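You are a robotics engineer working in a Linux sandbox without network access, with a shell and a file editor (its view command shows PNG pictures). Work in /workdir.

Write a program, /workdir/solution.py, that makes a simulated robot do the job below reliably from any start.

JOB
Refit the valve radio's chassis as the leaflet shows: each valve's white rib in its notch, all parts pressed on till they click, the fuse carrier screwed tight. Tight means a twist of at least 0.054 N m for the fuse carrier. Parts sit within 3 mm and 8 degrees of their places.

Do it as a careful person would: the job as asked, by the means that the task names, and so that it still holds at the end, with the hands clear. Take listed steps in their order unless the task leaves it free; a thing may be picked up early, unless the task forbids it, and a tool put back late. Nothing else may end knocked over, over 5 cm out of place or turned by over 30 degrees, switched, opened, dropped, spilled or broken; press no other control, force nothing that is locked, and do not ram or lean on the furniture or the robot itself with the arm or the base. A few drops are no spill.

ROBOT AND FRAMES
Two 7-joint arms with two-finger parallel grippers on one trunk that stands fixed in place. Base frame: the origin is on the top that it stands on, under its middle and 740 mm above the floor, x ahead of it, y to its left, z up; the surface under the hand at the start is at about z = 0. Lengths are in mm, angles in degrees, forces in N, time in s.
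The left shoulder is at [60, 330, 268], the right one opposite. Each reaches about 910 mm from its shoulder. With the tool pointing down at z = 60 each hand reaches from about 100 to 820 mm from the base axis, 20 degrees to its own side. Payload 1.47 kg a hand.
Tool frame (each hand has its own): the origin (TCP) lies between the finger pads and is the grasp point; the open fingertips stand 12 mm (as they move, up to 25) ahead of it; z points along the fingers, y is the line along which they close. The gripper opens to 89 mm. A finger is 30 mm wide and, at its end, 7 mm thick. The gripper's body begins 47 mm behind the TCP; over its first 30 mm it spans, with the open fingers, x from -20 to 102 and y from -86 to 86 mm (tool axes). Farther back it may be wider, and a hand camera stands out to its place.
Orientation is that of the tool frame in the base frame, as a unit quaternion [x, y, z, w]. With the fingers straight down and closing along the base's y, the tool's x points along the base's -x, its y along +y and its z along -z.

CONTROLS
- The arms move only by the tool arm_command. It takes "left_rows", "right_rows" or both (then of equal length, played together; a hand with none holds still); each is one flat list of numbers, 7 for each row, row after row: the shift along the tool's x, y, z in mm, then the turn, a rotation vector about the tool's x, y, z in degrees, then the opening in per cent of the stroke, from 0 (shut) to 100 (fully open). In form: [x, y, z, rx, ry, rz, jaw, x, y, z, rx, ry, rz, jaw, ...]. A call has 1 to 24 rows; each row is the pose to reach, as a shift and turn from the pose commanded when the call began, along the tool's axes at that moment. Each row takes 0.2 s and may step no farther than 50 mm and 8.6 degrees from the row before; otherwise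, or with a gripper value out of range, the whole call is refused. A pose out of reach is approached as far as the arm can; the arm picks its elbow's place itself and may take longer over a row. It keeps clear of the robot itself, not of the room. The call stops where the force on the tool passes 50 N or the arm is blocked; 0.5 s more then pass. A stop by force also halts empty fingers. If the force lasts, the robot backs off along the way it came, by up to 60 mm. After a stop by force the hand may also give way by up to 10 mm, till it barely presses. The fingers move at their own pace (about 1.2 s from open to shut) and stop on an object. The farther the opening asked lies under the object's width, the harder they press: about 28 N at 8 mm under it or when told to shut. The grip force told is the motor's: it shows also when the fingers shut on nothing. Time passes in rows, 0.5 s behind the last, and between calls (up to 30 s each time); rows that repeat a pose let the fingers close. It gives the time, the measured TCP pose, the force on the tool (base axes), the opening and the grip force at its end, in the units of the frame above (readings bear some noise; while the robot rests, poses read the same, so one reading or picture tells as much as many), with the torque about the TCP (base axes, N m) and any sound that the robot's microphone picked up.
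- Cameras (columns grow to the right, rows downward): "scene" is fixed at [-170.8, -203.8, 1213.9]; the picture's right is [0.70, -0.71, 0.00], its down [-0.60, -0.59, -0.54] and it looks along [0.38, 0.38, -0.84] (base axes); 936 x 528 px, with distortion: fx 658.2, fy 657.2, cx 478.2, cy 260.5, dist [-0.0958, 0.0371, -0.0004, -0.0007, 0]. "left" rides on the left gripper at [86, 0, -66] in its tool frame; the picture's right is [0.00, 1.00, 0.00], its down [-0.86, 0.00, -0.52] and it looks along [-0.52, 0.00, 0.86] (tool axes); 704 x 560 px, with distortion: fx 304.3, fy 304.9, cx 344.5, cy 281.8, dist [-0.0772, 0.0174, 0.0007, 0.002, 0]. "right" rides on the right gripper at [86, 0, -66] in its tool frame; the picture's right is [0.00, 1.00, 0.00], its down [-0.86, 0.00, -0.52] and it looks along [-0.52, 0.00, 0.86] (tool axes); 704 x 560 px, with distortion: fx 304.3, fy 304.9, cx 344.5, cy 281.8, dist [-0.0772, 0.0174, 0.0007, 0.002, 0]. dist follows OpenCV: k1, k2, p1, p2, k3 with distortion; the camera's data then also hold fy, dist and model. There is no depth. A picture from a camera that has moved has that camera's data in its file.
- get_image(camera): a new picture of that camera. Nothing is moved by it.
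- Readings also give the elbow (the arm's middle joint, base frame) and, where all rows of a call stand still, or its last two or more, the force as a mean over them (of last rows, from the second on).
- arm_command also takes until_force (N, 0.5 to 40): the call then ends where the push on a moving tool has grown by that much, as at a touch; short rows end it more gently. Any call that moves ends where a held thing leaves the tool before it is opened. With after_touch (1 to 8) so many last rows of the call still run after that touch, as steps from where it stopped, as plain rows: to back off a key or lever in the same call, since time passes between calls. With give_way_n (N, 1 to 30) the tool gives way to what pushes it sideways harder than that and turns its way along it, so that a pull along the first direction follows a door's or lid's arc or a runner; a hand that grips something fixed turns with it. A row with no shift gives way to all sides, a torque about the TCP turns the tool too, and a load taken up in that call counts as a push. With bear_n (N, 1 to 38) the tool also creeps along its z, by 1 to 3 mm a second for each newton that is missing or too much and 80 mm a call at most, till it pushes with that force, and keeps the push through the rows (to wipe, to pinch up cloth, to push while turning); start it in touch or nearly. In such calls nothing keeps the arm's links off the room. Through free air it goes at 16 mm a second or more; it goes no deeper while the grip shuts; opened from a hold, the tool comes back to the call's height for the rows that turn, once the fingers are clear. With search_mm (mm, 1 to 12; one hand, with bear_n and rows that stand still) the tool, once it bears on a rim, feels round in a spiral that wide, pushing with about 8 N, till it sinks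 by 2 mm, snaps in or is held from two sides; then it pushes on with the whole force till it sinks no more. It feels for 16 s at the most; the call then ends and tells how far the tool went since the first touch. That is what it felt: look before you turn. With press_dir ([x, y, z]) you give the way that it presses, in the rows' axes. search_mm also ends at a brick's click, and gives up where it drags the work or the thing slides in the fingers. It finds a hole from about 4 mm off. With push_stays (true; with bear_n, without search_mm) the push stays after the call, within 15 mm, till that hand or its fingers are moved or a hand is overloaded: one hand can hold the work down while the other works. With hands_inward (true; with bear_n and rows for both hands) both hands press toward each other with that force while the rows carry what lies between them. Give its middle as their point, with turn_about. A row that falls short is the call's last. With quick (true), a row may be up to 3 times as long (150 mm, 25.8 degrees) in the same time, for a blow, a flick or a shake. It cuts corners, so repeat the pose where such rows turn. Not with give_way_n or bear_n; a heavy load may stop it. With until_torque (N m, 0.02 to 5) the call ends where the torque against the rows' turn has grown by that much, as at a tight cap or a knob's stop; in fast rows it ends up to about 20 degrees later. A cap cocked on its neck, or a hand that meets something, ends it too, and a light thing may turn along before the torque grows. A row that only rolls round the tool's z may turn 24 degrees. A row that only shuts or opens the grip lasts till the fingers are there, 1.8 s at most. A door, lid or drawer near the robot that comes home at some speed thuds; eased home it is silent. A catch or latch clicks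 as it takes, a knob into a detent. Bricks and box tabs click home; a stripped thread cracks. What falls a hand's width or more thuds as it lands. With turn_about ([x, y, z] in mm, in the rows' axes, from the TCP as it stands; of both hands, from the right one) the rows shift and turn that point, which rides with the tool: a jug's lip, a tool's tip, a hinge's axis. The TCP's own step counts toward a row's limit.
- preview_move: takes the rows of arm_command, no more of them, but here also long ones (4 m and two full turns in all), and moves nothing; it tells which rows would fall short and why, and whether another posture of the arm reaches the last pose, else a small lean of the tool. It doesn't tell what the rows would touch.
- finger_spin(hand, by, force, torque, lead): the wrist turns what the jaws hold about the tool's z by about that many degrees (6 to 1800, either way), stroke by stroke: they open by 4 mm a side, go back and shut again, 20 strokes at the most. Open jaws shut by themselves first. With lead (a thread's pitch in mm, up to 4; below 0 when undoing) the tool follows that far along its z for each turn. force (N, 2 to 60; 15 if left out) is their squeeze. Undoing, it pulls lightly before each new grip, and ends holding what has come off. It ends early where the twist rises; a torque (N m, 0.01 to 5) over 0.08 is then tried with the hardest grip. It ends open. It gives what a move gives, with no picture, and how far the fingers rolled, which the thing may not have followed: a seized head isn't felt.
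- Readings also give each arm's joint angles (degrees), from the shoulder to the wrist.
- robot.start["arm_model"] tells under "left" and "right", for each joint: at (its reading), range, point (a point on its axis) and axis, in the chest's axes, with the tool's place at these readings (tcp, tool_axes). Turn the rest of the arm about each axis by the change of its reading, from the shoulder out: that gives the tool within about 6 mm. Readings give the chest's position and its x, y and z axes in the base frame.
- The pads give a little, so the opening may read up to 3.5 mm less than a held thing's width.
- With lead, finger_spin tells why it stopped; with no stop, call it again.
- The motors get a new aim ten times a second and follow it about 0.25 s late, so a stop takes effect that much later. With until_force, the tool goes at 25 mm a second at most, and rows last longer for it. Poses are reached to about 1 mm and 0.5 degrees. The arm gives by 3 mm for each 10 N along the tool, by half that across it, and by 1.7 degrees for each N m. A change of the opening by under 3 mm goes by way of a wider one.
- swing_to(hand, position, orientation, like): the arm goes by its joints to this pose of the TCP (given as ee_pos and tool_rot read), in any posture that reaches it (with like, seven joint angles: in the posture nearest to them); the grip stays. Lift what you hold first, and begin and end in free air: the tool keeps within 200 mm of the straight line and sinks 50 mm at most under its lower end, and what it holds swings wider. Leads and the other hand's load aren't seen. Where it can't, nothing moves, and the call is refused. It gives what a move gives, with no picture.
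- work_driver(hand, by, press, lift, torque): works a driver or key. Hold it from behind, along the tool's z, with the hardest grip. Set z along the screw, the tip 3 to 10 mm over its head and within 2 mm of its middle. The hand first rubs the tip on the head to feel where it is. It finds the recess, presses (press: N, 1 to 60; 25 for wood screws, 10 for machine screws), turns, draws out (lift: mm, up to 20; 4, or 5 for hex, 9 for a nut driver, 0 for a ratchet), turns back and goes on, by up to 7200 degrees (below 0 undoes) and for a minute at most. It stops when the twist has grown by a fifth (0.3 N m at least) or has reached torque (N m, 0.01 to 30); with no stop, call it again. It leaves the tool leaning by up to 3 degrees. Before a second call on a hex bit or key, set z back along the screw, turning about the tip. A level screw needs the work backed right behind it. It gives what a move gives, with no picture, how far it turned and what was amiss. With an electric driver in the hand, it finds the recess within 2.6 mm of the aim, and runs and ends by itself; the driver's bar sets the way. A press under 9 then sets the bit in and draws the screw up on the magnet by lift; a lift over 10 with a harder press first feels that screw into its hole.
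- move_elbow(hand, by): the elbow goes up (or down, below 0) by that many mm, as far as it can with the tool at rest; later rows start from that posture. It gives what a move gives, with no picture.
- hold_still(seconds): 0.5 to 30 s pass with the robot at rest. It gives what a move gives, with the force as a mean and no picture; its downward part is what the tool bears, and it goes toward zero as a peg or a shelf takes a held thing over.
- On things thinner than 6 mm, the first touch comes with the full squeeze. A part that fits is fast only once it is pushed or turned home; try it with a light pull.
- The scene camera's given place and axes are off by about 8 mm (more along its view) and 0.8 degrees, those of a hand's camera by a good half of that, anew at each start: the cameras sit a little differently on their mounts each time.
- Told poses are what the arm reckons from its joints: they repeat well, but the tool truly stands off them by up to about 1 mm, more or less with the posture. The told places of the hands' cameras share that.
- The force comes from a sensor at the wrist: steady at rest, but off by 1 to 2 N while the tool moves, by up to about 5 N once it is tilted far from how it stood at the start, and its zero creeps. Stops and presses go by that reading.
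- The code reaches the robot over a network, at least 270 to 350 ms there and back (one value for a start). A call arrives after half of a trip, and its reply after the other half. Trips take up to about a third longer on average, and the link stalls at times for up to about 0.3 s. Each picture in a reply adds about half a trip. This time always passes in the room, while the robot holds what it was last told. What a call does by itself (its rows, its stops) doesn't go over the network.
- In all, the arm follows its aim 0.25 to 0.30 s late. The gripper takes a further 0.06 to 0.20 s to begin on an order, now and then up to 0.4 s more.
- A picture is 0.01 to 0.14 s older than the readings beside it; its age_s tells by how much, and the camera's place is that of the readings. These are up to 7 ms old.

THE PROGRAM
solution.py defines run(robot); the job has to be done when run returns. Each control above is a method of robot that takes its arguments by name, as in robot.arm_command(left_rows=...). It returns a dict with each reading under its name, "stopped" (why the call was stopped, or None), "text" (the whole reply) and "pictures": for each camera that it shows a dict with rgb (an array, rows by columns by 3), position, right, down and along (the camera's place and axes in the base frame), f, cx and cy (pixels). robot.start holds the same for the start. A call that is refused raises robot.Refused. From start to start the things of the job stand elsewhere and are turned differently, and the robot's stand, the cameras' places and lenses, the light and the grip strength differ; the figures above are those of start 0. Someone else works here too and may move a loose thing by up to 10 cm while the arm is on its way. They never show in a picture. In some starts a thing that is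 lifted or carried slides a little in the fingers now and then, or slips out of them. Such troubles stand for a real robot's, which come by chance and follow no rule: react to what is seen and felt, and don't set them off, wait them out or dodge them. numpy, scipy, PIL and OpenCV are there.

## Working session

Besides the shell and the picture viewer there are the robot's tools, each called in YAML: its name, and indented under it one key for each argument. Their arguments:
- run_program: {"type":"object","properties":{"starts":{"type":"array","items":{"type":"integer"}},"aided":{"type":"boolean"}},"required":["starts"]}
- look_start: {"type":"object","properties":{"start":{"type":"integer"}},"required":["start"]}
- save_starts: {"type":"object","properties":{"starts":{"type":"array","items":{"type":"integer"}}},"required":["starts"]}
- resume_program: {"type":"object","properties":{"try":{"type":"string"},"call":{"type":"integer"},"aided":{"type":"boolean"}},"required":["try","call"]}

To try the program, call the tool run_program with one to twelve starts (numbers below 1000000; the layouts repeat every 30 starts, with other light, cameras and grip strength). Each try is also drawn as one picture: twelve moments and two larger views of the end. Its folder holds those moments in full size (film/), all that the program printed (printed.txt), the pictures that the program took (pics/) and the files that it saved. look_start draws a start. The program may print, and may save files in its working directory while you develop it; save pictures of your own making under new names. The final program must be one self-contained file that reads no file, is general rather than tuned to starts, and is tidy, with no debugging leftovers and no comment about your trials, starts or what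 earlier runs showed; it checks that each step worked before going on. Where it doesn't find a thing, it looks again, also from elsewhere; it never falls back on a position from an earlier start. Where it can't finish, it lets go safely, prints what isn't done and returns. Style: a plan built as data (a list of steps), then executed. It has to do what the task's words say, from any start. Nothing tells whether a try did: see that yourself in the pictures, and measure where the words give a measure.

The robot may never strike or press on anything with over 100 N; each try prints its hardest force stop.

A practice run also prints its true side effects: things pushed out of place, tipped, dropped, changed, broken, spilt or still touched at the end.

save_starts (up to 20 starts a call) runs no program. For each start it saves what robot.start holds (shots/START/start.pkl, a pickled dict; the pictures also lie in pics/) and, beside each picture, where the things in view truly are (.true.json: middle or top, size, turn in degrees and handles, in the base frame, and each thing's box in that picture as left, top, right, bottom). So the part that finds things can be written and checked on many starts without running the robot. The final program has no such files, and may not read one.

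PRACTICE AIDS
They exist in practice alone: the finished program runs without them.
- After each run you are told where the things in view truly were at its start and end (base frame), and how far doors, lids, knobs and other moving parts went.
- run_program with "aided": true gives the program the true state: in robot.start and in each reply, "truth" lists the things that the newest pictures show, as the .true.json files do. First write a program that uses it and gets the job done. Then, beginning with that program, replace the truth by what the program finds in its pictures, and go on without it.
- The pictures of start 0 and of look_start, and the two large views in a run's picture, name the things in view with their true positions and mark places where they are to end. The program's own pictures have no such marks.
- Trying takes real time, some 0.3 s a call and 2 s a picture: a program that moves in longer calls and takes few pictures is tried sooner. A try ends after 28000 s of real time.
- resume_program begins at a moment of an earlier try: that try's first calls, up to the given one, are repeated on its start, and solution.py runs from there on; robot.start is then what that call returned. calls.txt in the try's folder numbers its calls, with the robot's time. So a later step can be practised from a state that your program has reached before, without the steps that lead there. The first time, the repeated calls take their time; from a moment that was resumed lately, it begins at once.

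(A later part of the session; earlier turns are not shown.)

```bash
cd /workdir; wc -l src/*.py; cat src/a_head.py src/b_arm.py
```

```text
    19 src/a_head.py
   197 src/b_arm.py
   219 src/c_move.py
   272 src/d_view.py
    45 src/e_room.py
    60 src/f_kinds.py
   343 src/g_parts.py
   188 src/h_bench.py
   232 src/i_plan.py
   135 src/j_scout.py
   284 src/k_job.py
    63 src/x_plan.py
   482 src/y_net.py
  2539 total
"""Refit the valve radio's chassis as the leaflet shows.

The job is the list PLAN. The hand cameras find the chassis and the loose parts; each part is then
picked up, brought over its place, pressed home and checked. Lengths are mm, angles degrees.
"""
import base64
import heapq
import itertools
import math
import re
import zlib
from collections import deque, namedtuple
from dataclasses import dataclass, field

import cv2
import numpy as np
from scipy.optimize import least_squares
from scipy.spatial.transform import Rotation

# ---------------------------------------------------------------- geometry

UP = np.array([0.0, 0.0, 1.0])


def turn(axis, degrees):
    """Rotation matrices about a coordinate axis (0, 1 or 2)."""
    angle = np.radians(np.asarray(degrees, float))
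    i, j = (axis + 1) % 3, (axis + 2) % 3
    matrix = np.zeros(angle.shape + (3, 3))
    matrix[..., axis, axis] = 1
    matrix[..., i, i] = matrix[..., j, j] = np.cos(angle)
    matrix[..., j, i] = np.sin(angle)
    matrix[..., i, j] = -np.sin(angle)
    return matrix


def spin(vector):
    """The rotation matrix of a rotation vector in degrees."""
    return cv2.Rodrigues(np.radians(np.asarray(vector, float)))[0]


def spin_of(matrix):
    return Rotation.from_matrix(matrix).as_rotvec(degrees=True)


def length(vector):
    return np.linalg.norm(vector, axis=-1)


def unit(vector):
    return vector / np.maximum(length(vector), 1e-9)[..., None]


def wrap(degrees, period=360):
    return (degrees + period / 2) % period - period / 2


def bearing(vector):
    return np.degrees(np.arctan2(vector[..., 1], vector[..., 0]))


def tool_axes(yaw, pitch):
    """The tool pointing down, its camera toward yaw + 180, leaning about the closing axis."""
    return turn(2, yaw) @ turn(1, pitch + 180)


# ---------------------------------------------------------------- the arms' shape

HANDS = ("left", "right")
OTHER = {"left": "right", "right": "left"}
SHOULDER = {"left": np.array([60.0, 330, 268]), "right": np.array([60.0, -330, 268])}
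JOINT_SIGN = {"left": np.array([-1.0, 1, -1, -1, -1, 1, -1]), "right": np.array([1.0, 1, 1, -1, 1, 1, 1])}
JOINT_ZERO = np.array([0, 0, 0, 180.0, 0, 0, 0])
JOINT_LOW = np.array([-175.0, -116, -175, -3, -175, 0, -175])      # the wrist is never folded over
JOINT_HIGH = np.array([175.0, 118, 175, 181, 175, 178, 175])
LINKS = (((0, 0, 0), 0), ((0, 0, 0), -90), ((0, -293, 0), 90), ((52.5, 0, 0), 90),
         ((77.5, -342.5, 0), 90), ((0, 0, 0), 90), ((76, 97, 0), -90))
FLANGE = 150.0
FULL_OPENING = 88.8

# Balls that cover the right arm: link, x, y, z in the link's frame, radius.
ARM_BALLS = np.array([
    (0, 0, 0, -240, 52), (0, 0, 0, -195, 48), (0, 0, 0, -150, 48), (0, 0, 0, -105, 48),
    (0, 0, 0, -55, 48), (0, 0, 0, 0, 52), (0, 0, 45, 0, 52), (0, 0, 88, 0, 50),
    (1, 0, -55, 88, 48), (1, 0, -115, 80, 48), (1, 0, -130, 10, 50), (1, 0, -175, 0, 48),
    (2, 0, 0, -65, 48), (2, 15, 0, -20, 48), (2, 52, 0, 0, 50), (2, 52, -50, 0, 50),
    (3, 0, 0, 80, 48), (3, 40, -50, 78, 42), (3, 75, -90, 60, 46), (3, 77, -88, 0, 46),
    (3, 77, -140, 0, 44), (3, 77, -190, 0, 44),
    (4, 0, 25, -110, 34), (4, 0, 60, -60, 32), (4, 0, 55, 0, 42), (4, 0, 0, 0, 44),
    (5, 35, 0, -10, 44), (5, 76, -25, 0, 44), (5, 76, 20, 0, 44), (5, 76, 60, 0, 42)], float)
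ARM_LINK = ARM_BALLS[:, 0].astype(int)
# Balls that cover the gripper's body and its camera: x, y, z in the tool frame, radius.
BODY_BALLS = np.array(
    [(x, y, -65, 18) for x in (-4, 16) for y in (-35, -12, 12, 35)]
    + [(0, y, z, 38) for y in (-14, 14) for z in (-100, -140)]
    + [(-46, y, z, 17) for y in (-9, 9) for z in (-92, -114)]
    + [(x, y, z, 15) for x, z in ((84, -82), (95, -76), (104, -96)) for y in (-10, 10)]
    + [(60, 0, -110, 14)], float)


def fingertip(opening):
    """How far the fingertips stand ahead of the TCP."""
    return -30.0 + math.sqrt(55.0 ** 2 - (opening / 2 - 9) ** 2)


def hand_balls(opening):
    """Balls that cover the whole gripper at this opening."""
    half, tip = opening / 2, fingertip(opening)
    finger = [(x, half + y, tip - z, 3.5) for x in (-11.5, -4, 4, 11.5)
              for y, z in ((3.5, 3.5), (8.5, 12))]
    finger += [(x, half + 8, tip - z, 4) for x in (-11, 11) for z in (23, 34)]
    finger += [(x, half + 9, tip - 46, 8) for x in (-7, 7)]
    finger += [(0, half + 26, tip - 60, 9), (0, 45 + 0.37 * opening, tip - 70 - 0.1 * opening, 9)]
    finger = np.array(finger + [(4, 13 + 0.3 * opening, -48, 11)])
    return np.r_[BODY_BALLS, finger, finger * (1, -1, 1, 1)]


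def link_frames(hand, joints):
    """Origins and axes of the seven links and of the tool, for any array of postures."""
    angles = np.asarray(joints, float) * JOINT_SIGN[hand] + JOINT_ZERO
    origin, axes, origins, frames = SHOULDER[hand], np.eye(3), [], []
    for i, (offset, twist) in enumerate(LINKS):
        origin = origin + axes @ np.array(offset, float)
        axes = axes @ turn(0, twist) @ turn(2, angles[..., i])
        origins.append(np.broadcast_to(origin, angles.shape[:-1] + (3,)))
        frames.append(axes)
    return np.stack(origins + [origin + FLANGE * axes[..., 2]], -2), np.stack(frames + [axes], -3)


def tool_pose(hand, joints):
    origins, frames = link_frames(hand, joints)
    return origins[..., 7, :], frames[..., 7, :, :]


def carry_balls(balls, position, axes):
    """Balls given in a frame, put into the base frame."""
    centres = position[..., None, :] + balls[:, :3] @ np.swapaxes(axes, -1, -2)
    return np.concatenate([centres, np.broadcast_to(balls[:, 3:], centres.shape[:-1] + (1,))], -1)


def arm_balls(hand, joints):
    origins, frames = link_frames(hand, joints)
    offsets = ARM_BALLS[:, 1:4].copy()
    if hand == "left":
        offsets[np.arange(len(offsets)), 1 + ARM_LINK % 2] *= -1
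    centres = origins[..., ARM_LINK, :] + (frames[..., ARM_LINK, :, :] @ offsets[..., None])[..., 0]
    return np.concatenate([centres, np.broadcast_to(ARM_BALLS[:, 4:], centres.shape[:-1] + (1,))], -1)


def ball_gap(some, others):
    """The least distance between two sets of balls."""
    a, b = some[..., :3], others[..., :3]
    squares = (a * a).sum(-1)[..., None] + (b * b).sum(-1)[..., None, :] - 2 * a @ np.swapaxes(b, -1, -2)
    return (np.sqrt(np.maximum(squares, 0)) - some[..., None, 3] - others[..., None, :, 3]).min((-1, -2))


def own_gap(arm, hand):
    """The least distance between the parts of one arm that can meet."""
    return np.min([ball_gap(hand, arm[..., :23, :]), ball_gap(arm[..., 22:, :], arm[..., :14, :]),
                   ball_gap(arm[..., 19:22, :], arm[..., :10, :])], 0)


def postures(hand, position, axes):
    """All postures that reach the given poses, over a grid of last joint angles (NaN: none)."""
    last = np.arange(-171.0, 172, 3)
    position, axes = position[..., None, :], axes[..., None, :, :]
    wrist_axes = axes @ turn(2, -last) @ turn(0, 90)
    reach = position - FLANGE * axes[..., 2] - wrist_axes @ np.array([76.0, 97, 0]) - SHOULDER[hand]
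    upper, fore, found = math.hypot(293, 52.5), math.hypot(342.5, 77.5), []
    with np.errstate(invalid="ignore", divide="ignore"):
        bend = np.arccos((length(reach) ** 2 - upper ** 2 - fore ** 2) / (2 * upper * fore))
        q4 = np.degrees(math.atan2(293, 52.5) + math.atan2(342.5, 77.5) - bend)
        elbow_axes = turn(0, 90) @ turn(2, q4)
        line3 = unit(np.array([52.5, 0, 293]) + elbow_axes @ np.array([77.5, -342.5, 0]))
        cos5 = -(elbow_axes[..., 1] * line3).sum(-1)
        side3 = -elbow_axes[..., 1] - cos5[..., None] * line3
        line = unit(reach)
        cos6 = (wrist_axes[..., 2] * line).sum(-1)
        side6 = unit(wrist_axes[..., 2] - cos6[..., None] * line)
        swivel = (-cos5 / length(side3) * cos6 / np.sqrt(1 - cos6 ** 2))[..., None]
        frame3 = np.stack([line3, unit(side3), np.cross(line3, unit(side3))], -2)
        for branch in (1, -1):
            side = swivel * side6 + branch * np.sqrt(1 - swivel ** 2) * np.cross(line, side6)
            top = np.stack([line, side, np.cross(line, side)], -1) @ frame3
            rest = np.swapaxes(top @ elbow_axes @ turn(0, 90), -1, -2) @ wrist_axes
            q5, q6 = np.arctan2(rest[..., 0, 2], -rest[..., 1, 2]), np.arctan2(rest[..., 2, 0], rest[..., 2, 1])
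            for flip in (1, -1):
                angles = (np.arctan2(flip * top[..., 1, 2], flip * top[..., 0, 2]),
                          flip * np.arccos(top[..., 2, 2].clip(-1, 1)),
                          np.arctan2(flip * top[..., 2, 1], -flip * top[..., 2, 0]),
                          np.radians(q4), q5, q6, np.radians(last) + 0 * q5)
                found.append((np.degrees(np.stack(angles, -1)) - JOINT_ZERO) * JOINT_SIGN[hand])
        found = np.concatenate(found, -2)
        found[~((found > JOINT_LOW + 3) & (found < JOINT_HIGH - 3)).all(-1)] = np.nan
    return found


def glide(hand, joints, shift, steps=4):
    """The postures along a straight move of the tool, by least joint motion (NaN: out of reach)."""
    joints = np.array(joints, float)
    start, axes = tool_pose(hand, joints)
    way = []
    for k in range(1, steps + 1):
        for _ in range(3):
            origins, frames = link_frames(hand, joints)
            hinges = frames[..., :7, :, 2] * JOINT_SIGN[hand][:, None]
            rates = np.concatenate([np.cross(hinges, origins[..., 7:, :] - origins[..., :7, :]), 200 * hinges], -1)
            error = np.concatenate([start + shift * k / steps - origins[..., 7, :],
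                                    100 * np.cross(frames[..., 7, :, :], axes, axis=-2).sum(-1)], -1)
            effort = np.linalg.solve(np.swapaxes(rates, -1, -2) @ rates + 20 * np.eye(6), error[..., None])
            joints = joints + np.degrees(rates @ effort)[..., 0].clip(-20, 20)
        good = (length(error) < 2) & ((joints > JOINT_LOW + 2) & (joints < JOINT_HIGH - 2)).all(-1)
        way.append(np.where(good[..., None], joints, np.nan))
    return np.stack(way, -2)
```

```bash
cd /workdir; cat src/c_move.py
```

```text
# ---------------------------------------------------------------- moving clear of the room

class Trouble(Exception):
    """A step did not go as planned."""


FELL_SHORT = "the arm fell short"
Prism = namedtuple("Prism", "x y half_x half_y yaw top rounding bottom lean")


def prism(centre, half, yaw, top, rounding=0.0, bottom=-1000.0, lean=0.0):
    """An obstacle whose footprint is a rectangle widened by a radius; it may lean along its own x."""
    return Prism(centre[0], centre[1], half[0], half[1], yaw, top, rounding, bottom, lean)


def prism_gaps(balls, prisms):
    """The distance of each ball from the nearest of the prisms."""
    x, y, half_x, half_y, yaw, top, rounding, bottom, lean = np.asarray(prisms, np.float32).T
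    balls = balls.astype(np.float32)
    cos, sin = np.cos(np.radians(yaw)), np.sin(np.radians(yaw))
    dx, dy, z = balls[..., 0:1] - x, balls[..., 1:2] - y, balls[..., 2:3]
    a, b = (abs(dx * cos + dy * sin - lean * z) - half_x) / np.hypot(1, lean), abs(dy * cos - dx * sin) - half_y
    side, above = beyond(a, b) - rounding, np.maximum(z - top, bottom - z)
    return beyond(side, above).min(-1) - balls[..., 3]


def beyond(a, b):
    """The distance from a corner, given those from its two faces."""
    return np.sqrt(np.maximum(a, 0) ** 2 + np.maximum(b, 0) ** 2) + np.minimum(np.maximum(a, b), 0)


def tool_gap(balls, prisms):
    """The room that a gripper has to spare among prisms on the table; its body wants more than its fingers."""
    gaps = np.minimum(prism_gaps(balls, prisms), balls[..., 2] - balls[..., 3])
    gaps[..., :len(BODY_BALLS)] -= 4
    return gaps.min(-1)


def posture_cost(joints):
    """How awkward a posture is: twisted, or near a joint's end."""
    room = np.minimum(joints - JOINT_LOW, JOINT_HIGH - joints)
    return 0.25 * abs(joints[..., 2]) + 0.25 * abs(joints[..., 4]) + np.maximum(15 - room, 0).sum(-1)


def off_shoulder(hand, position):
    """How far a point lies from the upright through a shoulder, where the arm's swings are erratic."""
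    return length((position - SHOULDER[hand])[..., :2])


def swing_time(start, goal):
    return 1.5 + abs(goal - start).max(-1) / 55


class Arms:
    """Both arms: their last readings, straight moves, and swings that keep clear of the room."""

    def __init__(self, robot):
        self.robot = robot
        self.reply = robot.start
        self.aim = {hand: self.pose(hand) for hand in HANDS}
        self.jaw = {hand: FULL_OPENING for hand in HANDS}
        self.load = {hand: np.zeros((0, 4)) for hand in HANDS}
        self.trail = {hand: [self.joints(hand)] for hand in HANDS}
        self.missed = {hand: deque(maxlen=8) for hand in HANDS}
        self.sounds = []

    def pose(self, hand):
        return (np.array(self.reply[hand + "_ee_pos"], float),
                Rotation.from_quat(self.reply[hand + "_tool_rot"]).as_matrix())

    def joints(self, hand):
        return np.array(self.reply[hand + "_joint angles"], float)

    def opening(self, hand):
        return self.reply[hand + "_opening"]

    def balls(self, hand, joints=None, laden=True):
        """Balls that cover an arm with its gripper and load, as it stands or in another posture."""
        joints = self.joints(hand) if joints is None else joints
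        gripper = np.r_[hand_balls(self.opening(hand)), self.load[hand][:None if laden else 0]]
        return np.concatenate([arm_balls(hand, joints), carry_balls(gripper, *tool_pose(hand, joints))], -2)

    def note(self, hand, reply):
        """Take in the reply to a move; each sound is kept with where the arm was before and after."""
        before, self.reply = self.balls(hand), reply
        for sound in re.findall(r"\w+", " ".join(re.findall(r"heard: (.*)", reply["text"]))):
            self.sounds.append((sound, np.r_[before, self.balls(hand)]))
        return reply["stopped"]

    def astray(self, hand, shift, angle):
        (position, axes), (aimed_at, aimed_along) = self.pose(hand), self.aim[hand]
        return length(position - aimed_at) > shift or length(spin_of(axes.T @ aimed_along)) > angle

    def move(self, hand, position=None, axes=None, jaw=None, step=45.0, dwell=0, **options):
        """Go straight to a pose; returns why the move was stopped, or None."""
        self.jaw[hand] = self.jaw[hand] if jaw is None else min(max(jaw, 0.0), FULL_OPENING)
        position = self.aim[hand][0] if position is None else np.asarray(position, float)
        axes = self.aim[hand][1] if axes is None else axes
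        while True:
            origin, frame = self.aim[hand]
            change = np.r_[(position - origin) @ frame, spin_of(frame.T @ axes)]
            count = max(1, math.ceil(max(length(change[:3]) / step, length(change[3:]) / 8) - 1e-6))
            done = min(count, 24 - dwell)
            rows = [float(value) for k in [*range(1, done + 1)] + [done] * dwell
                    for value in (*(change * k / count), 100 * (self.jaw[hand] / FULL_OPENING))]
            stopped = self.note(hand, self.robot.arm_command(**{hand + "_rows": rows}, **options))
            change *= done / count
            self.aim[hand] = (origin + frame @ change[:3], frame @ spin(change[3:]))
            if not stopped and "bear_n" not in options and ("out of reach" in self.reply["text"] or self.astray(hand, 8, 4)):
                stopped = FELL_SHORT
            if stopped or "bear_n" in options or self.astray(hand, 1.5, 0.7):
                self.aim[hand] = self.pose(hand)
            if stopped or done == count:
                return stopped

    @staticmethod
    def gaps(hand, joints, obstacles, gripper, others):
        """Room to spare in these postures: to the obstacles, within the arm, to the other arm."""
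        arm, tool = arm_balls(hand, joints), carry_balls(gripper, *tool_pose(hand, joints))
        outer = np.minimum(prism_gaps(arm[..., 6:, :], obstacles).min(-1) - 10, tool_gap(tool, obstacles))
        return np.stack([outer, own_gap(arm, tool), ball_gap(np.concatenate([arm[..., 6:, :], tool], -2), others)], -1)

    def waypoints(self, hand, ends, scatter):
        """The two ends of a swing, and postures that it may go by."""
        shifted = [glide(hand, ends, np.array(shift))[:, -1]
                   for shift in ((0, 0, 90), (0, 0, 200), (-60, -60, 50), (70, 0, 60))]
        nodes = shifted + [ends + (q1, 0, 0, 0, 0, 0, 0) for q1 in (-20, 20)]
        for share, (q2, q4) in itertools.product((0, 0.25, 0.5, 0.75, 1), ((-10, 115), (-25, 125), (5, 100))):
            q1, q7 = ((1 - share, share) @ ends)[[0, 6]]
            nodes.append([(q1, q2, 0, q4, 0, 180 - q4 - q2, q7)])
        nodes.append(((0.65, 0.35), (0.35, 0.65)) @ shifted[1])
        nodes.append([(*node[:6], q7) for node in shifted[1] for q7 in ends[:, 6]])
        nodes = np.concatenate([ends, self.trail[hand][-10:]] + nodes)
        if scatter:
            random = np.random.default_rng(scatter)
            nodes = np.r_[nodes, ends[np.arange(150) % 2] + random.normal(0, scatter, (150, 7))]
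        tools = tool_pose(hand, nodes)[0]
        sound = (((nodes > JOINT_LOW + 2) & (nodes < JOINT_HIGH - 2)).all(-1)
                 & (tools[:, 2] < 520) & (off_shoulder(hand, tools) > 150))
        return np.r_[ends, nodes[2:][sound[2:]]]

    def route(self, hand, goal, obstacles, barred=(), utmost=24, scatter=0):
        """Postures to swing through to the goal, or None; failing the plain ones, ever more scattered are tried."""
        others, gripper = self.balls(OTHER[hand]), np.r_[hand_balls(self.opening(hand)), self.load[hand]]
        nodes = self.waypoints(hand, np.array([self.joints(hand), goal]), scatter)
        wanted = np.array([20.0, 30, 45])
        spare = self.gaps(hand, nodes, obstacles, gripper, others)
        usable = [i for i in range(len(nodes)) if i < 2 or (spare[i] >= wanted - (scatter > 0) * 10).all()]

        def clear(i, j):
            if any(abs(nodes[i] - a).max() < 8 and abs(nodes[j] - b).max() < 8 for a, b in barred):
                return False
            share = np.linspace(0, 1, 4 + int(abs(nodes[j] - nodes[i]).max() / 4))[:, None]
            way = (1 - share) * nodes[i] + share * nodes[j]
            track = tool_pose(hand, way)[0]
            line = unit(track[-1] - track[0])
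            along = ((track - track[0]) @ line).clip(0, length(track[-1] - track[0]))
            if (length(track - track[0] - along[:, None] * line).max() > 175
                    or track[:, 2].min() < min(track[0, 2], track[-1, 2]) - 38
                    or off_shoulder(hand, track).min() < min(130, off_shoulder(hand, track[[0, -1]]).min() - 10)):
                return False
            need = np.minimum(wanted, np.minimum(spare[i] - 3 + 60 * share, spare[j] - 3 + 60 * (1 - share)))
            return (self.gaps(hand, way, obstacles, gripper, others) >= need).all()

        queue, reached = [(0.0, 0.0, (0,))], set()
        while queue:
            _, cost, path = heapq.heappop(queue)
            last = path[-1]
            if last in reached or (len(path) > 1 and not clear(path[-2], last)):
                continue
            if last == 1:
                return nodes[list(path[1:])]
            reached.add(last)
            for node in usable:
                if node not in reached:
                    total = cost + swing_time(nodes[last], nodes[node])
                    rest = 0 if node == 1 else swing_time(nodes[node], goal)
                    heapq.heappush(queue, (total + rest, total, path + (node,)))
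        return self.route(hand, goal, obstacles, barred, utmost, scatter + 12) if scatter < utmost else None

    def swing(self, hand, goal, obstacles, scatter=24):
        """Bring an arm into a posture through free air; tells whether there was a way."""
        barred = []
        while len(barred) < 6 and sum(abs(end - goal).max() < 8 for _, end in barred) < 3:
            way = [] if abs(self.joints(hand) - goal).max() < 0.3 else self.route(hand, goal, obstacles, barred, scatter)
            if way is None:
                break
            for joints in way:
                (position, axes), start = tool_pose(hand, joints), self.joints(hand)
                try:
                    stopped = self.note(hand, self.robot.swing_to(
                        hand=hand, position=position.tolist(), like=joints.tolist(),
                        orientation=Rotation.from_matrix(axes).as_quat().tolist()))
                except self.robot.Refused:
                    barred.append((start, joints))
                    break
                self.aim[hand] = self.pose(hand) if stopped else (position, axes)
                if stopped:
                    raise Trouble(f"the {hand} arm's swing was stopped: {stopped}")
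                self.trail[hand].append(joints)
            else:
                return True
        self.missed[hand].append(goal)
        return False

    def settle(self, hand, positions, axes, obstacles, gripper, others, room=22, ranks=(0, 3, 7, 12, 20)):
        """For each pose the handiest clear posture and its cost (infinite: there is none)."""
        found = postures(hand, positions, axes)
        costs = np.nan_to_num(posture_cost(found) + 2 * swing_time(self.joints(hand), found), nan=np.inf)
        for missed in self.missed[hand]:
            costs += 150 * (abs(found - missed).max(-1) < 20)
        order = np.argsort(costs, -1)[:, ranks]
        found, costs = np.take_along_axis(found, order[..., None], 1), np.take_along_axis(costs, order, 1)
        real = np.isfinite(costs)
        if real.any():
            spare = self.gaps(hand, found[real], obstacles, gripper, others)
            costs[real] += np.where((spare >= (room, 30, 45)).all(-1),
                                    np.maximum((22, 60, 80) - spare, 0) @ (1, 0.4, 0.2), np.inf)
        return found[np.arange(len(found)), costs.argmin(-1)], costs.min(-1)
```

```bash
cd /workdir; cat src/d_view.py src/e_room.py src/f_kinds.py
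```

```text
# ---------------------------------------------------------------- pictures

class View:
    """One picture with its camera, and the balls that may stand in front of things."""

    def __init__(self, camera, picture, screens, mount=np.zeros(6)):
        self.camera, self.rgb = camera, picture["rgb"]
        self.size = np.array(self.rgb.shape[1::-1])
        self.focal, self.centre = np.array([picture["f"], picture["fy"]]), np.array([picture["cx"], picture["cy"]])
        self.lens = np.array(picture["dist"], float)
        axes = np.array([picture["right"], picture["down"], picture["along"]], float).T
        self.told = (np.array(picture["position"], float), Rotation.from_matrix(axes).as_matrix())
        self.correct(mount)
        self.smooth = cv2.GaussianBlur(self.rgb, (0, 0), 0.6)
        self.robot_depth = self.cover(screens)

    def correct(self, offset):
        """Shift and turn the camera from its told place, in its own axes."""
        self.position, self.axes = self.told[0] + self.told[1] @ offset[:3], self.told[1] @ spin(offset[3:])

    def project(self, points):
        """Pixels of points; what lies behind or far beside the camera lands outside the picture."""
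        local = (points - self.position) @ self.axes
        depth = np.maximum(local[..., 2], np.hypot(local[..., 0], local[..., 1]) / 2.2 + 1e-3)
        x, y = local[..., 0] / depth, local[..., 1] / depth
        k1, k2, p1, p2 = self.lens[:4]
        r2 = x * x + y * y
        radial = 1 + r2 * (k1 + k2 * r2)
        return self.centre + self.focal * np.stack([x * radial + 2 * p1 * x * y + p2 * (r2 + 2 * x * x),
                                                    y * radial + 2 * p2 * x * y + p1 * (r2 + 2 * y * y)], -1)

    def rays(self, pixels):
        flat = ((np.asarray(pixels, float) - self.centre) / self.focal).reshape(-1, 1, 2)
        flat = cv2.undistortPointsIter(flat, np.eye(3), self.lens, None, None, (cv2.TERM_CRITERIA_COUNT, 20, 0))
        return unit(np.c_[flat[:, 0], np.ones(len(flat))] @ self.axes.T).reshape(np.shape(pixels)[:-1] + (3,))

    def on_level(self, pixels, height):
        """Where the pixels' rays meet a level plane."""
        rays = self.rays(pixels)
        return self.position + rays * ((height - self.position[2]) / np.minimum(rays[..., 2], -0.05))[..., None]

    def outline(self, points):
        return cv2.convexHull(self.project(points).astype(np.float32))[:, 0]

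    def cover(self, balls):
        """For each pixel, the distance of the nearest ball that covers it."""
        depth = np.full(self.rgb.shape[:2], 60000, np.uint16)
        offsets = balls[:, :3] - self.position
        ahead = offsets @ self.axes[:, 2] > np.maximum(0.3 * length(offsets), 0.7 * balls[:, 3])
        for i in sorted(np.flatnonzero(ahead), key=lambda i: -length(offsets[i])):
            sight = unit(offsets[i])
            side = unit(np.cross(sight, self.axes[:, 0] + 0.01))
            rim = balls[i, :3] + circle(1.05 * balls[i, 3] + 3, 0, 12) @ np.array([side, np.cross(sight, side), sight])
            cv2.fillConvexPoly(depth, self.outline(rim).round().astype(np.int32), float(length(offsets[i])))
        return depth

    def sees(self, points, margin=3):
        """Which points lie in the picture with none of the robot before them, and their pixels."""
        pixels = self.project(points)
        inside = ((pixels > margin) & (pixels < self.size - 1 - margin)).all(-1)
        column, row = np.moveaxis(pixels.round().clip(0, self.size - 1).astype(int), -1, 0)
        return inside & (self.robot_depth[row, column] > length(points - self.position)), pixels


def circle(radius, height, count):
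    angle = np.linspace(0, 2 * np.pi, count, endpoint=False)
    return np.stack([radius * np.cos(angle), radius * np.sin(angle), np.full(count, float(height))], -1)


def sample(image, pixels):
    """The image's values at any array of pixels."""
    grid = pixels.astype(np.float32).reshape(-1, pixels.shape[-2] if pixels.ndim > 1 else 1, 2)
    values = cv2.remap(image, grid, None, cv2.INTER_LINEAR, borderMode=cv2.BORDER_REPLICATE)
    return values.reshape(pixels.shape[:-1] + image.shape[2:]).astype(np.float32)


def hidden(eye, points, prisms):
    """Which points some of the prisms hide from an eye."""
    offsets = eye - points
    steps = np.minimum(np.arange(6, 160, 11.0), length(offsets)[..., None] - 1)[..., None]
    way = points[..., None, :] + steps * unit(offsets)[..., None, :]
    return (prism_gaps(np.concatenate([way, 0 * steps], -1), prisms) < -0.5).any(-1)


def level_grid(low, high, step, height):
    """Points of a level plane; rows run along y and columns along x."""
    x, y = np.meshgrid(np.arange(low[0], high[0], step), np.arange(low[1], high[1], step))
    return np.stack([x, y, np.full(x.shape, float(height))], -1)


def tone(rgb):
    return np.log(np.asarray(rgb, np.float32) + 12)


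def slopes(function, values):
    """A function's value and its derivatives by each of its arguments."""
    middle = function(values)
    return middle, np.stack([(function(values + 0.01 * step) - middle) / 0.01 for step in np.eye(len(values))], -1)


# ---------------------------------------------------------------- the chassis

PLATE_HALF, PLATE_TOP, PLATE_GREY, WOOD = (175.0, 107.5), 45.0, (102, 100, 91), (115, 85, 50)
Patch = namedtuple("Patch", "centre half height colour around")
# The painted patches of the chassis: rectangles have two half sizes, discs a radius.
PATCHES = [Patch((0, 0), (174.0, 106.6), 43.4, PLATE_GREY, (78, 62, 44)),
           Patch((69.6, -40), (92.7, 15.2), 48, (170, 150, 100), (50, 40, 30)),
           *(Patch(centre, radius, PLATE_TOP, colour, PLATE_GREY) for centre, radius, colour in (
               ((-135, 75), 22.5, (36, 32, 28)), ((-72, 75), 22.5, (150, 143, 135)),
               ((-135, 12), 23.5, (105, 38, 31)), ((-15, 12), 23.5, (138, 100, 38)), ((105, 12), 23.5, (57, 70, 94)),
               ((-148, -62), 15, (47, 86, 51)), ((-103, -62), 15, (161, 132, 35)), ((-58, -62), 15, (84, 52, 93))))]
TRANSFORMER = ((128, 76), (39, 25))


def patch_edge(patch):
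    """Points along a patch's edge, with the outward direction at each."""
    if np.isscalar(patch.half):
        outward = circle(1, 0, int(1.2 * patch.half))
        return (*patch.centre, patch.height) + patch.half * outward, outward
    points, outward = [], []
    for axis, sign in itertools.product((0, 1), (1, -1)):
        for along in np.linspace(6 - patch.half[1 - axis], patch.half[1 - axis] - 6, int(patch.half[1 - axis] / 5)):
            points.append(np.eye(3)[axis] * sign * patch.half[axis] + np.eye(3)[1 - axis] * along)
            outward.append(np.eye(3)[axis] * sign)
    return (*patch.centre, patch.height) + np.array(points), np.array(outward)


def chassis_picture(yaw, step, reach):
    """The empty chassis on the table as seen from above, and the pixels that count."""
    spots = level_grid((-reach, -reach), (reach + 1, reach + 1), step, 0) @ turn(2, yaw)
    picture = np.tile(tone(WOOD), spots.shape[:2] + (1,))
    for patch in PATCHES + [Patch(*TRANSFORMER, 0, (50, 36, 30), None)]:
        offsets = spots[..., :2] - patch.centre
        picture[length(offsets) < patch.half if np.isscalar(patch.half)
                else (abs(offsets) < patch.half).all(-1)] = tone(patch.colour)
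    return picture, (abs(spots[..., :2]) < np.add(PLATE_HALF, 12)).all(-1)


def hues(tones):
    """Colour apart from brightness, and a little of the brightness."""
    return tones @ np.array([[0.7, 0.4, 0.2], [0, -0.8, 0.2], [-0.7, 0.4, 0.2]], np.float32)


def mosaic(views, grid):
    """The tones of a level grid of points, averaged over the pictures, and where they were seen."""
    total, weights = np.zeros(grid.shape, np.float32), np.zeros(grid.shape[:2], np.float32)
    for view in views:
        (seen, pixels), offsets = view.sees(grid), grid - view.position
        weight = seen * (view.focal[0] * offsets[..., 2] / length(offsets) ** 2) ** 4
        total += weight[..., None] * tone(sample(cv2.GaussianBlur(view.smooth, (0, 0), 1), pixels))
        weights += weight
    return total / np.maximum(weights, 1e-9)[..., None], weights > 0.004


def match_chassis(views):
    """The best match of the chassis in some pictures: score, x, y, yaw."""
    step, reach, best = 6.0, 216, (0.0, 0, 0, 0)
    grid = level_grid((-100, -550), (730, 950), step, PLATE_TOP)
    picture, seen = mosaic(views, grid)
    if seen.sum() < 2000:
        return best
    picture = hues(picture)
    weight = seen.astype(np.float32)
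    picture = (picture - picture[seen].mean(0)) * weight[..., None]
    energy = (picture ** 2).sum(-1)

    def correlate(image, kernel):
        return cv2.matchTemplate(image, kernel, cv2.TM_CCORR)

    for yaw in range(0, 360, 5):
        model, counts = chassis_picture(yaw, step, reach)
        model, counts = hues(model), counts.astype(np.float32)
        model = (model - model[counts > 0].mean(0)) * counts[..., None]
        area = np.maximum(correlate(weight, counts), 1)
        sums = [(correlate(picture[..., c], counts), correlate(weight, model[..., c])) for c in range(3)]
        joint = correlate(picture, model) - sum(a * b for a, b in sums) / area
        spread = correlate(energy, counts) - sum(a * a for a, _ in sums) / area
        score = joint / np.sqrt(np.maximum(spread, 5) * (model ** 2).sum())
        row, column = np.unravel_index(score.argmax(), score.shape)
        best = max(best, (score[row, column], *(grid[row, column, :2] + reach), yaw))
    return best


class Chassis:
    """The chassis' place and the hand cameras' seats on their mounts, refined by every picture of it."""

    MOUNT = np.array([3.3, 3.3, 6.5, 0.35, 0.35, 0.35])
    ARM_ERROR = np.array([0.5, 0.5, 0.4, 0.1, 0.1, 0.1])
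    CREEP = np.r_[np.zeros(12), 0.03, 0.03, 0, 0.005]
    SLOTS = {"left": slice(0, 6), "right": slice(6, 12)}

    def __init__(self):
        self.state = np.zeros(16)
        self.spread = np.diag(np.r_[self.MOUNT, self.MOUNT, np.ones(4)] ** 2)
        edges = [patch_edge(patch) for patch in PATCHES]
        self.points, self.outward = (np.concatenate(each) for each in zip(*edges))
        self.contrast = np.concatenate([np.tile(np.subtract(patch.around, patch.colour), (len(points), 1))
                                        for patch, (points, _) in zip(PATCHES, edges)])

    def guess(self, x, y, yaw):
        self.state[12:] = x, y, 0, yaw
        self.spread[12:], self.spread[:, 12:] = 0, 0
        self.spread[12:, 12:] = np.diag(np.array([6, 6, 0.3, 2]) ** 2)

    @property
    def yaw(self):
        return self.state[15]

    def place(self, points):
        """Points given in the chassis' frame, in the base frame."""
        return self.state[12:15] + np.asarray(points, float) @ turn(2, self.yaw).T

    def mount(self, camera):
        return self.state[self.SLOTS[camera]] if camera in HANDS else np.zeros(6)

    def fit(self, view, mounted):
        """Refine by the edges in a hand's picture; returns how many edge points were due and how many fit."""
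        links = np.zeros((10, 22))
        links[:6, self.SLOTS[view.camera]] = links[:6, 16:] = np.eye(6)
        links[6:, 12:16] = np.eye(4)
        prior = np.r_[self.state, np.zeros(6)]
        spread = np.zeros((22, 22))
        spread[:16, :16], spread[16:, 16:] = self.spread + np.diag(self.CREEP ** 2), np.diag(self.ARM_ERROR ** 2)

        def placed(values, points=self.points):
            view.correct(values[:6])
            return values[6:9] + points @ turn(2, values[9]).T

        state = prior
        doubt = np.sqrt(np.diag(links @ spread @ links.T))
        for window in (12, 9, 6, 4, 3, 2, 2)[0 if doubt.max() > 2.5 else 2:]:
            pixels, rates = slopes(lambda values: view.project(placed(values)), links @ state)
            along, across = (view.project(placed(links @ state, self.points + step)) - pixels
                             for step in (np.cross(UP, self.outward), self.outward))
            normals = unit(along[:, ::-1] * (1, -1))
            normals *= np.sign((normals * across).sum(-1))[:, None]
            points = placed(links @ state)
            due = (view.sees(points, window + 2)[0] & ((normals * across).sum(-1) > 0.3)
                   & ~hidden(view.position, points, mounted))
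            if due.sum() < 40:
                view.correct(self.mount(view.camera))
                return int(due.sum()), 0
            shifts, found = edge_shifts(view.smooth, pixels, normals, self.contrast, window)
            found &= due
            rates, start = np.einsum("ni,nij->nj", normals, rates)[found] @ links, state
            for _ in range(4):
                misses = shifts[found] - rates @ (state - start)
                weights = 1 / (0.4 + window / 10) ** 2 / (1 + (misses / (0.2 * window + 0.1)) ** 2)
                information = np.linalg.inv(spread) + rates.T @ (weights[:, None] * rates)
                state = prior + np.linalg.solve(information, rates.T @ (weights * (shifts[found] + rates @ (start - prior))))
        good = int((abs(misses) < 0.8).sum())
        if good < max(40, 0.45 * due.sum()):
            view.correct(self.mount(view.camera))
            return int(due.sum()), 0
        self.state, self.spread = state[:16], np.linalg.inv(information)[:16, :16]
        view.correct((links @ state)[:6])
        return int(due.sum()), good


def edge_shifts(image, pixels, normals, contrast, window):
    """How far along each normal an edge of the expected colour contrast lies, and whether there is one."""
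    steps = np.arange(-window - 0.75, window + 0.8, 0.25)
    profile = sample(image, pixels[:, None] + normals[:, None] * steps[:, None])
    change = profile[:, 6:] - profile[:, :-6]
    wanted = (change * unit(contrast)[:, None]).sum(-1)
    strength = wanted - 0.7 * np.sqrt(np.maximum((change ** 2).sum(-1) - wanted ** 2, 0))
    peak = strength.argmax(1)
    inner = peak.clip(1, strength.shape[1] - 2)
    before, at, after = (wanted[np.arange(len(peak)), inner + k] for k in (-1, 0, 1))
    fine = (0.5 * (before - after) / np.minimum(before - 2 * at + after, -1e-4)).clip(-2, 2)
    return steps[3:-3][inner] + 0.25 * fine, (peak == inner) & (strength.max(1) > 0.05 * length(contrast))

# ---------------------------------------------------------------- the room

MAST = [prism((0, 0), (0, 0), 0, 62, 50), prism((-19, 0), (91, 30), 0, 106, bottom=84),
        prism((-5, 0), (30, 25), 0, 90), prism((19, 0), (3, 0), 0, 1000, 19, 100, -0.23)]
ARM_FEET = [each for x, y, _ in SHOULDER.values()
            for each in (prism((x, y), (0, 0), 0, 14, 64), prism((x - 70, y), (30, 25), 0, 70))]
LEAFLET_HALF, LEAFLET_RISE = 210.0, np.array([152.0, 0, 267])


def find_leaflet(views, near):
    """Score, middle of the foot and yaw of the leaning leaflet, by its white margin."""
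    rise, reach = unit(LEAFLET_RISE), length(LEAFLET_RISE)
    border = [(across, up, 0, sign) for across in np.linspace(-195, 195, 14) for up, sign in ((0, -1), (reach, 1))]
    border += [(sign * LEAFLET_HALF, up, sign, 0) for up in np.linspace(15, reach - 15, 10) for sign in (-1, 1)]
    border, frame = np.array(border), np.array([(0, 1, 0), rise])
    best = np.array([500.0, near, 0])
    for spans, step, band in (((130, 220, 12), (10, 10, 3), 9), ((12, 12, 3), (3, 3, 1), 4), ((3, 3, 1), (1, 1, 0.5), 3)):
        tries = best + np.array(list(itertools.product(*(np.arange(-a, a + 0.1, b) for a, b in zip(spans, step)))))
        total, count = np.zeros((2, len(tries), len(border)), np.float32)
        for view in views:
            white = cv2.GaussianBlur(tone(view.smooth.min(-1)), (0, 0), band / 5)
            (seen, inner), (also, outer) = (
                view.sees((border[:, :2] + side * border[:, 2:]) @ frame @ turn(2, -tries[:, 2])
                          + (tries * (1, 1, 0))[:, None]) for side in (-band, band))
            seen &= also
            total += seen * (sample(white, inner) - sample(white, outer)).clip(-0.3, 0.5)
            count += seen
        scores = (total / (count + 0.3)).mean(-1)
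        best = tries[scores.argmax()]
    return (scores.max(), *best)


def table_edge(views, axis, span, start):
    """How far the wood is seen to reach along x or y from a start, and whether it ends there."""
    low, high = np.zeros(2), np.zeros(2)
    low[axis], high[axis], (low[1 - axis], high[1 - axis]) = start, start + 700, span
    tones, seen = mosaic(views, level_grid(low, high, 4, 0))
    warmth = np.moveaxis(np.where(seen, tones[..., 0] - tones[..., 2], np.nan), 1 - axis, 0)
    known = np.cumprod(np.isfinite(warmth).sum(1) >= 10).sum()
    if known < 12:
        return start, False
    warmth = np.nanpercentile(warmth[:known], 60, axis=1)
    bare = np.convolve(warmth < np.median(warmth[:10]) - 0.2, np.ones(3), "valid") == 3
    return start + 4.0 * (bare.argmax() if bare.any() else known), bool(bare.any())

# ---------------------------------------------------------------- the parts

@dataclass(frozen=True)
class Kind:
    """A kind of part in its own frame: z up from its foot, x toward its rib or across a flat side."""
    name: str
    profile: tuple          # pairs of height and radius; for a box, of height and half size along x
    floor: float = 0.0      # the fingertips stay above this height
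    entry: float = 0.0      # how far above its seat it may first touch
    breadth: float = 0.0    # a box's half size along y
    symmetry: int = 0       # how many turns about z look alike; 0 for a round part

    @property
    def height(self):
        return self.profile[-1][0]

    @property
    def radius(self):
        return max(radius for _, radius in self.profile)

    @property
    def keyed(self):
        return self.symmetry == 1

    def waist(self):
        """Heights, a millimetre apart, at which it is at its widest."""
        heights = np.arange(self.height)
        return heights[np.interp(heights, *zip(*self.profile)) > self.radius - 0.8]

    def rings(self, count=24):
        """Its surface as level rings of points."""
        if not self.breadth:
            return np.array([circle(radius, height, count) for height, radius in self.profile])
        square = circle(1, 0, count)
        square /= abs(square).max(-1, keepdims=True)
        return np.array([square * (radius, self.breadth, 0) + height * UP for height, radius in self.profile])

    def balls(self):
        radius = math.hypot(self.radius, self.breadth)
        count = math.ceil(self.height / radius)
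        return np.array([(0, 0, z, 1.1 * radius) for z in (np.arange(count) + 0.5) * self.height / count])


RIB_RADIUS = 13.9
RIB_CORNERS = np.array([(out, side, 0) for out in (12.3, 15.5) for side in (-2.1, 2.1)])
VALVE_BASE = ((0, 12.3), (19.9, 12.3))
SMALL_VALVE = VALVE_BASE + ((20, 13), (26, 14.3), (54, 14.3), (65, 8.5), (68, 3.6), (76, 3.4))
KNOB = Kind("brown knob", ((0, 14), (17.5, 14), (20, 11.5)), 5, 13)
COILS = [Kind(colour + " coil", ((0, 10.5), (36, 10.5)), 14, 19) for colour in ("purple", "yellow", "green")]
LINK = Kind("white voltage link", ((0, 7), (24, 7)), 11, 9, 12, 2)
FUSE = Kind("fuse carrier", ((0, 4.5), (11.9, 4.5), (12, 9.5), (26.5, 9.5), (28, 8)), 14, 10)
CAPACITOR = Kind("orange capacitor", ((0, 12.3), (56.5, 12.3), (58, 11)), 24, 13)
FILTER = Kind("square filter can", ((0, 15.5), (52, 15.5)), 18, 41, 15.5, 4)
BLUE, GOLD, RED = (Kind(colour + " valve", SMALL_VALVE, 28, 11, 0, 1) for colour in ("blue", "gold", "red"))
SILVER = Kind("silver valve", VALVE_BASE + ((20, 14), (26, 16.5), (74, 16.5), (85, 11), (92, 2)), 36, 11, 0, 1)
BLACK = Kind("black valve", VALVE_BASE + ((20, 13), (57, 20.5), (61, 20.5), (74, 13.6), (86, 13), (93, 8.5), (96, 1)), 46, 11, 0, 1)
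CAN = Kind("screening can", ((0, 19.5), (64, 19.5)), 36, 77)
BLOCK = Kind("wooden block", ((0, 22), (12, 22)), breadth=22, symmetry=4)
KINDS = [KNOB, *COILS, LINK, FUSE, CAPACITOR, FILTER, BLUE, GOLD, RED, SILVER, BLACK, CAN, BLOCK]
```

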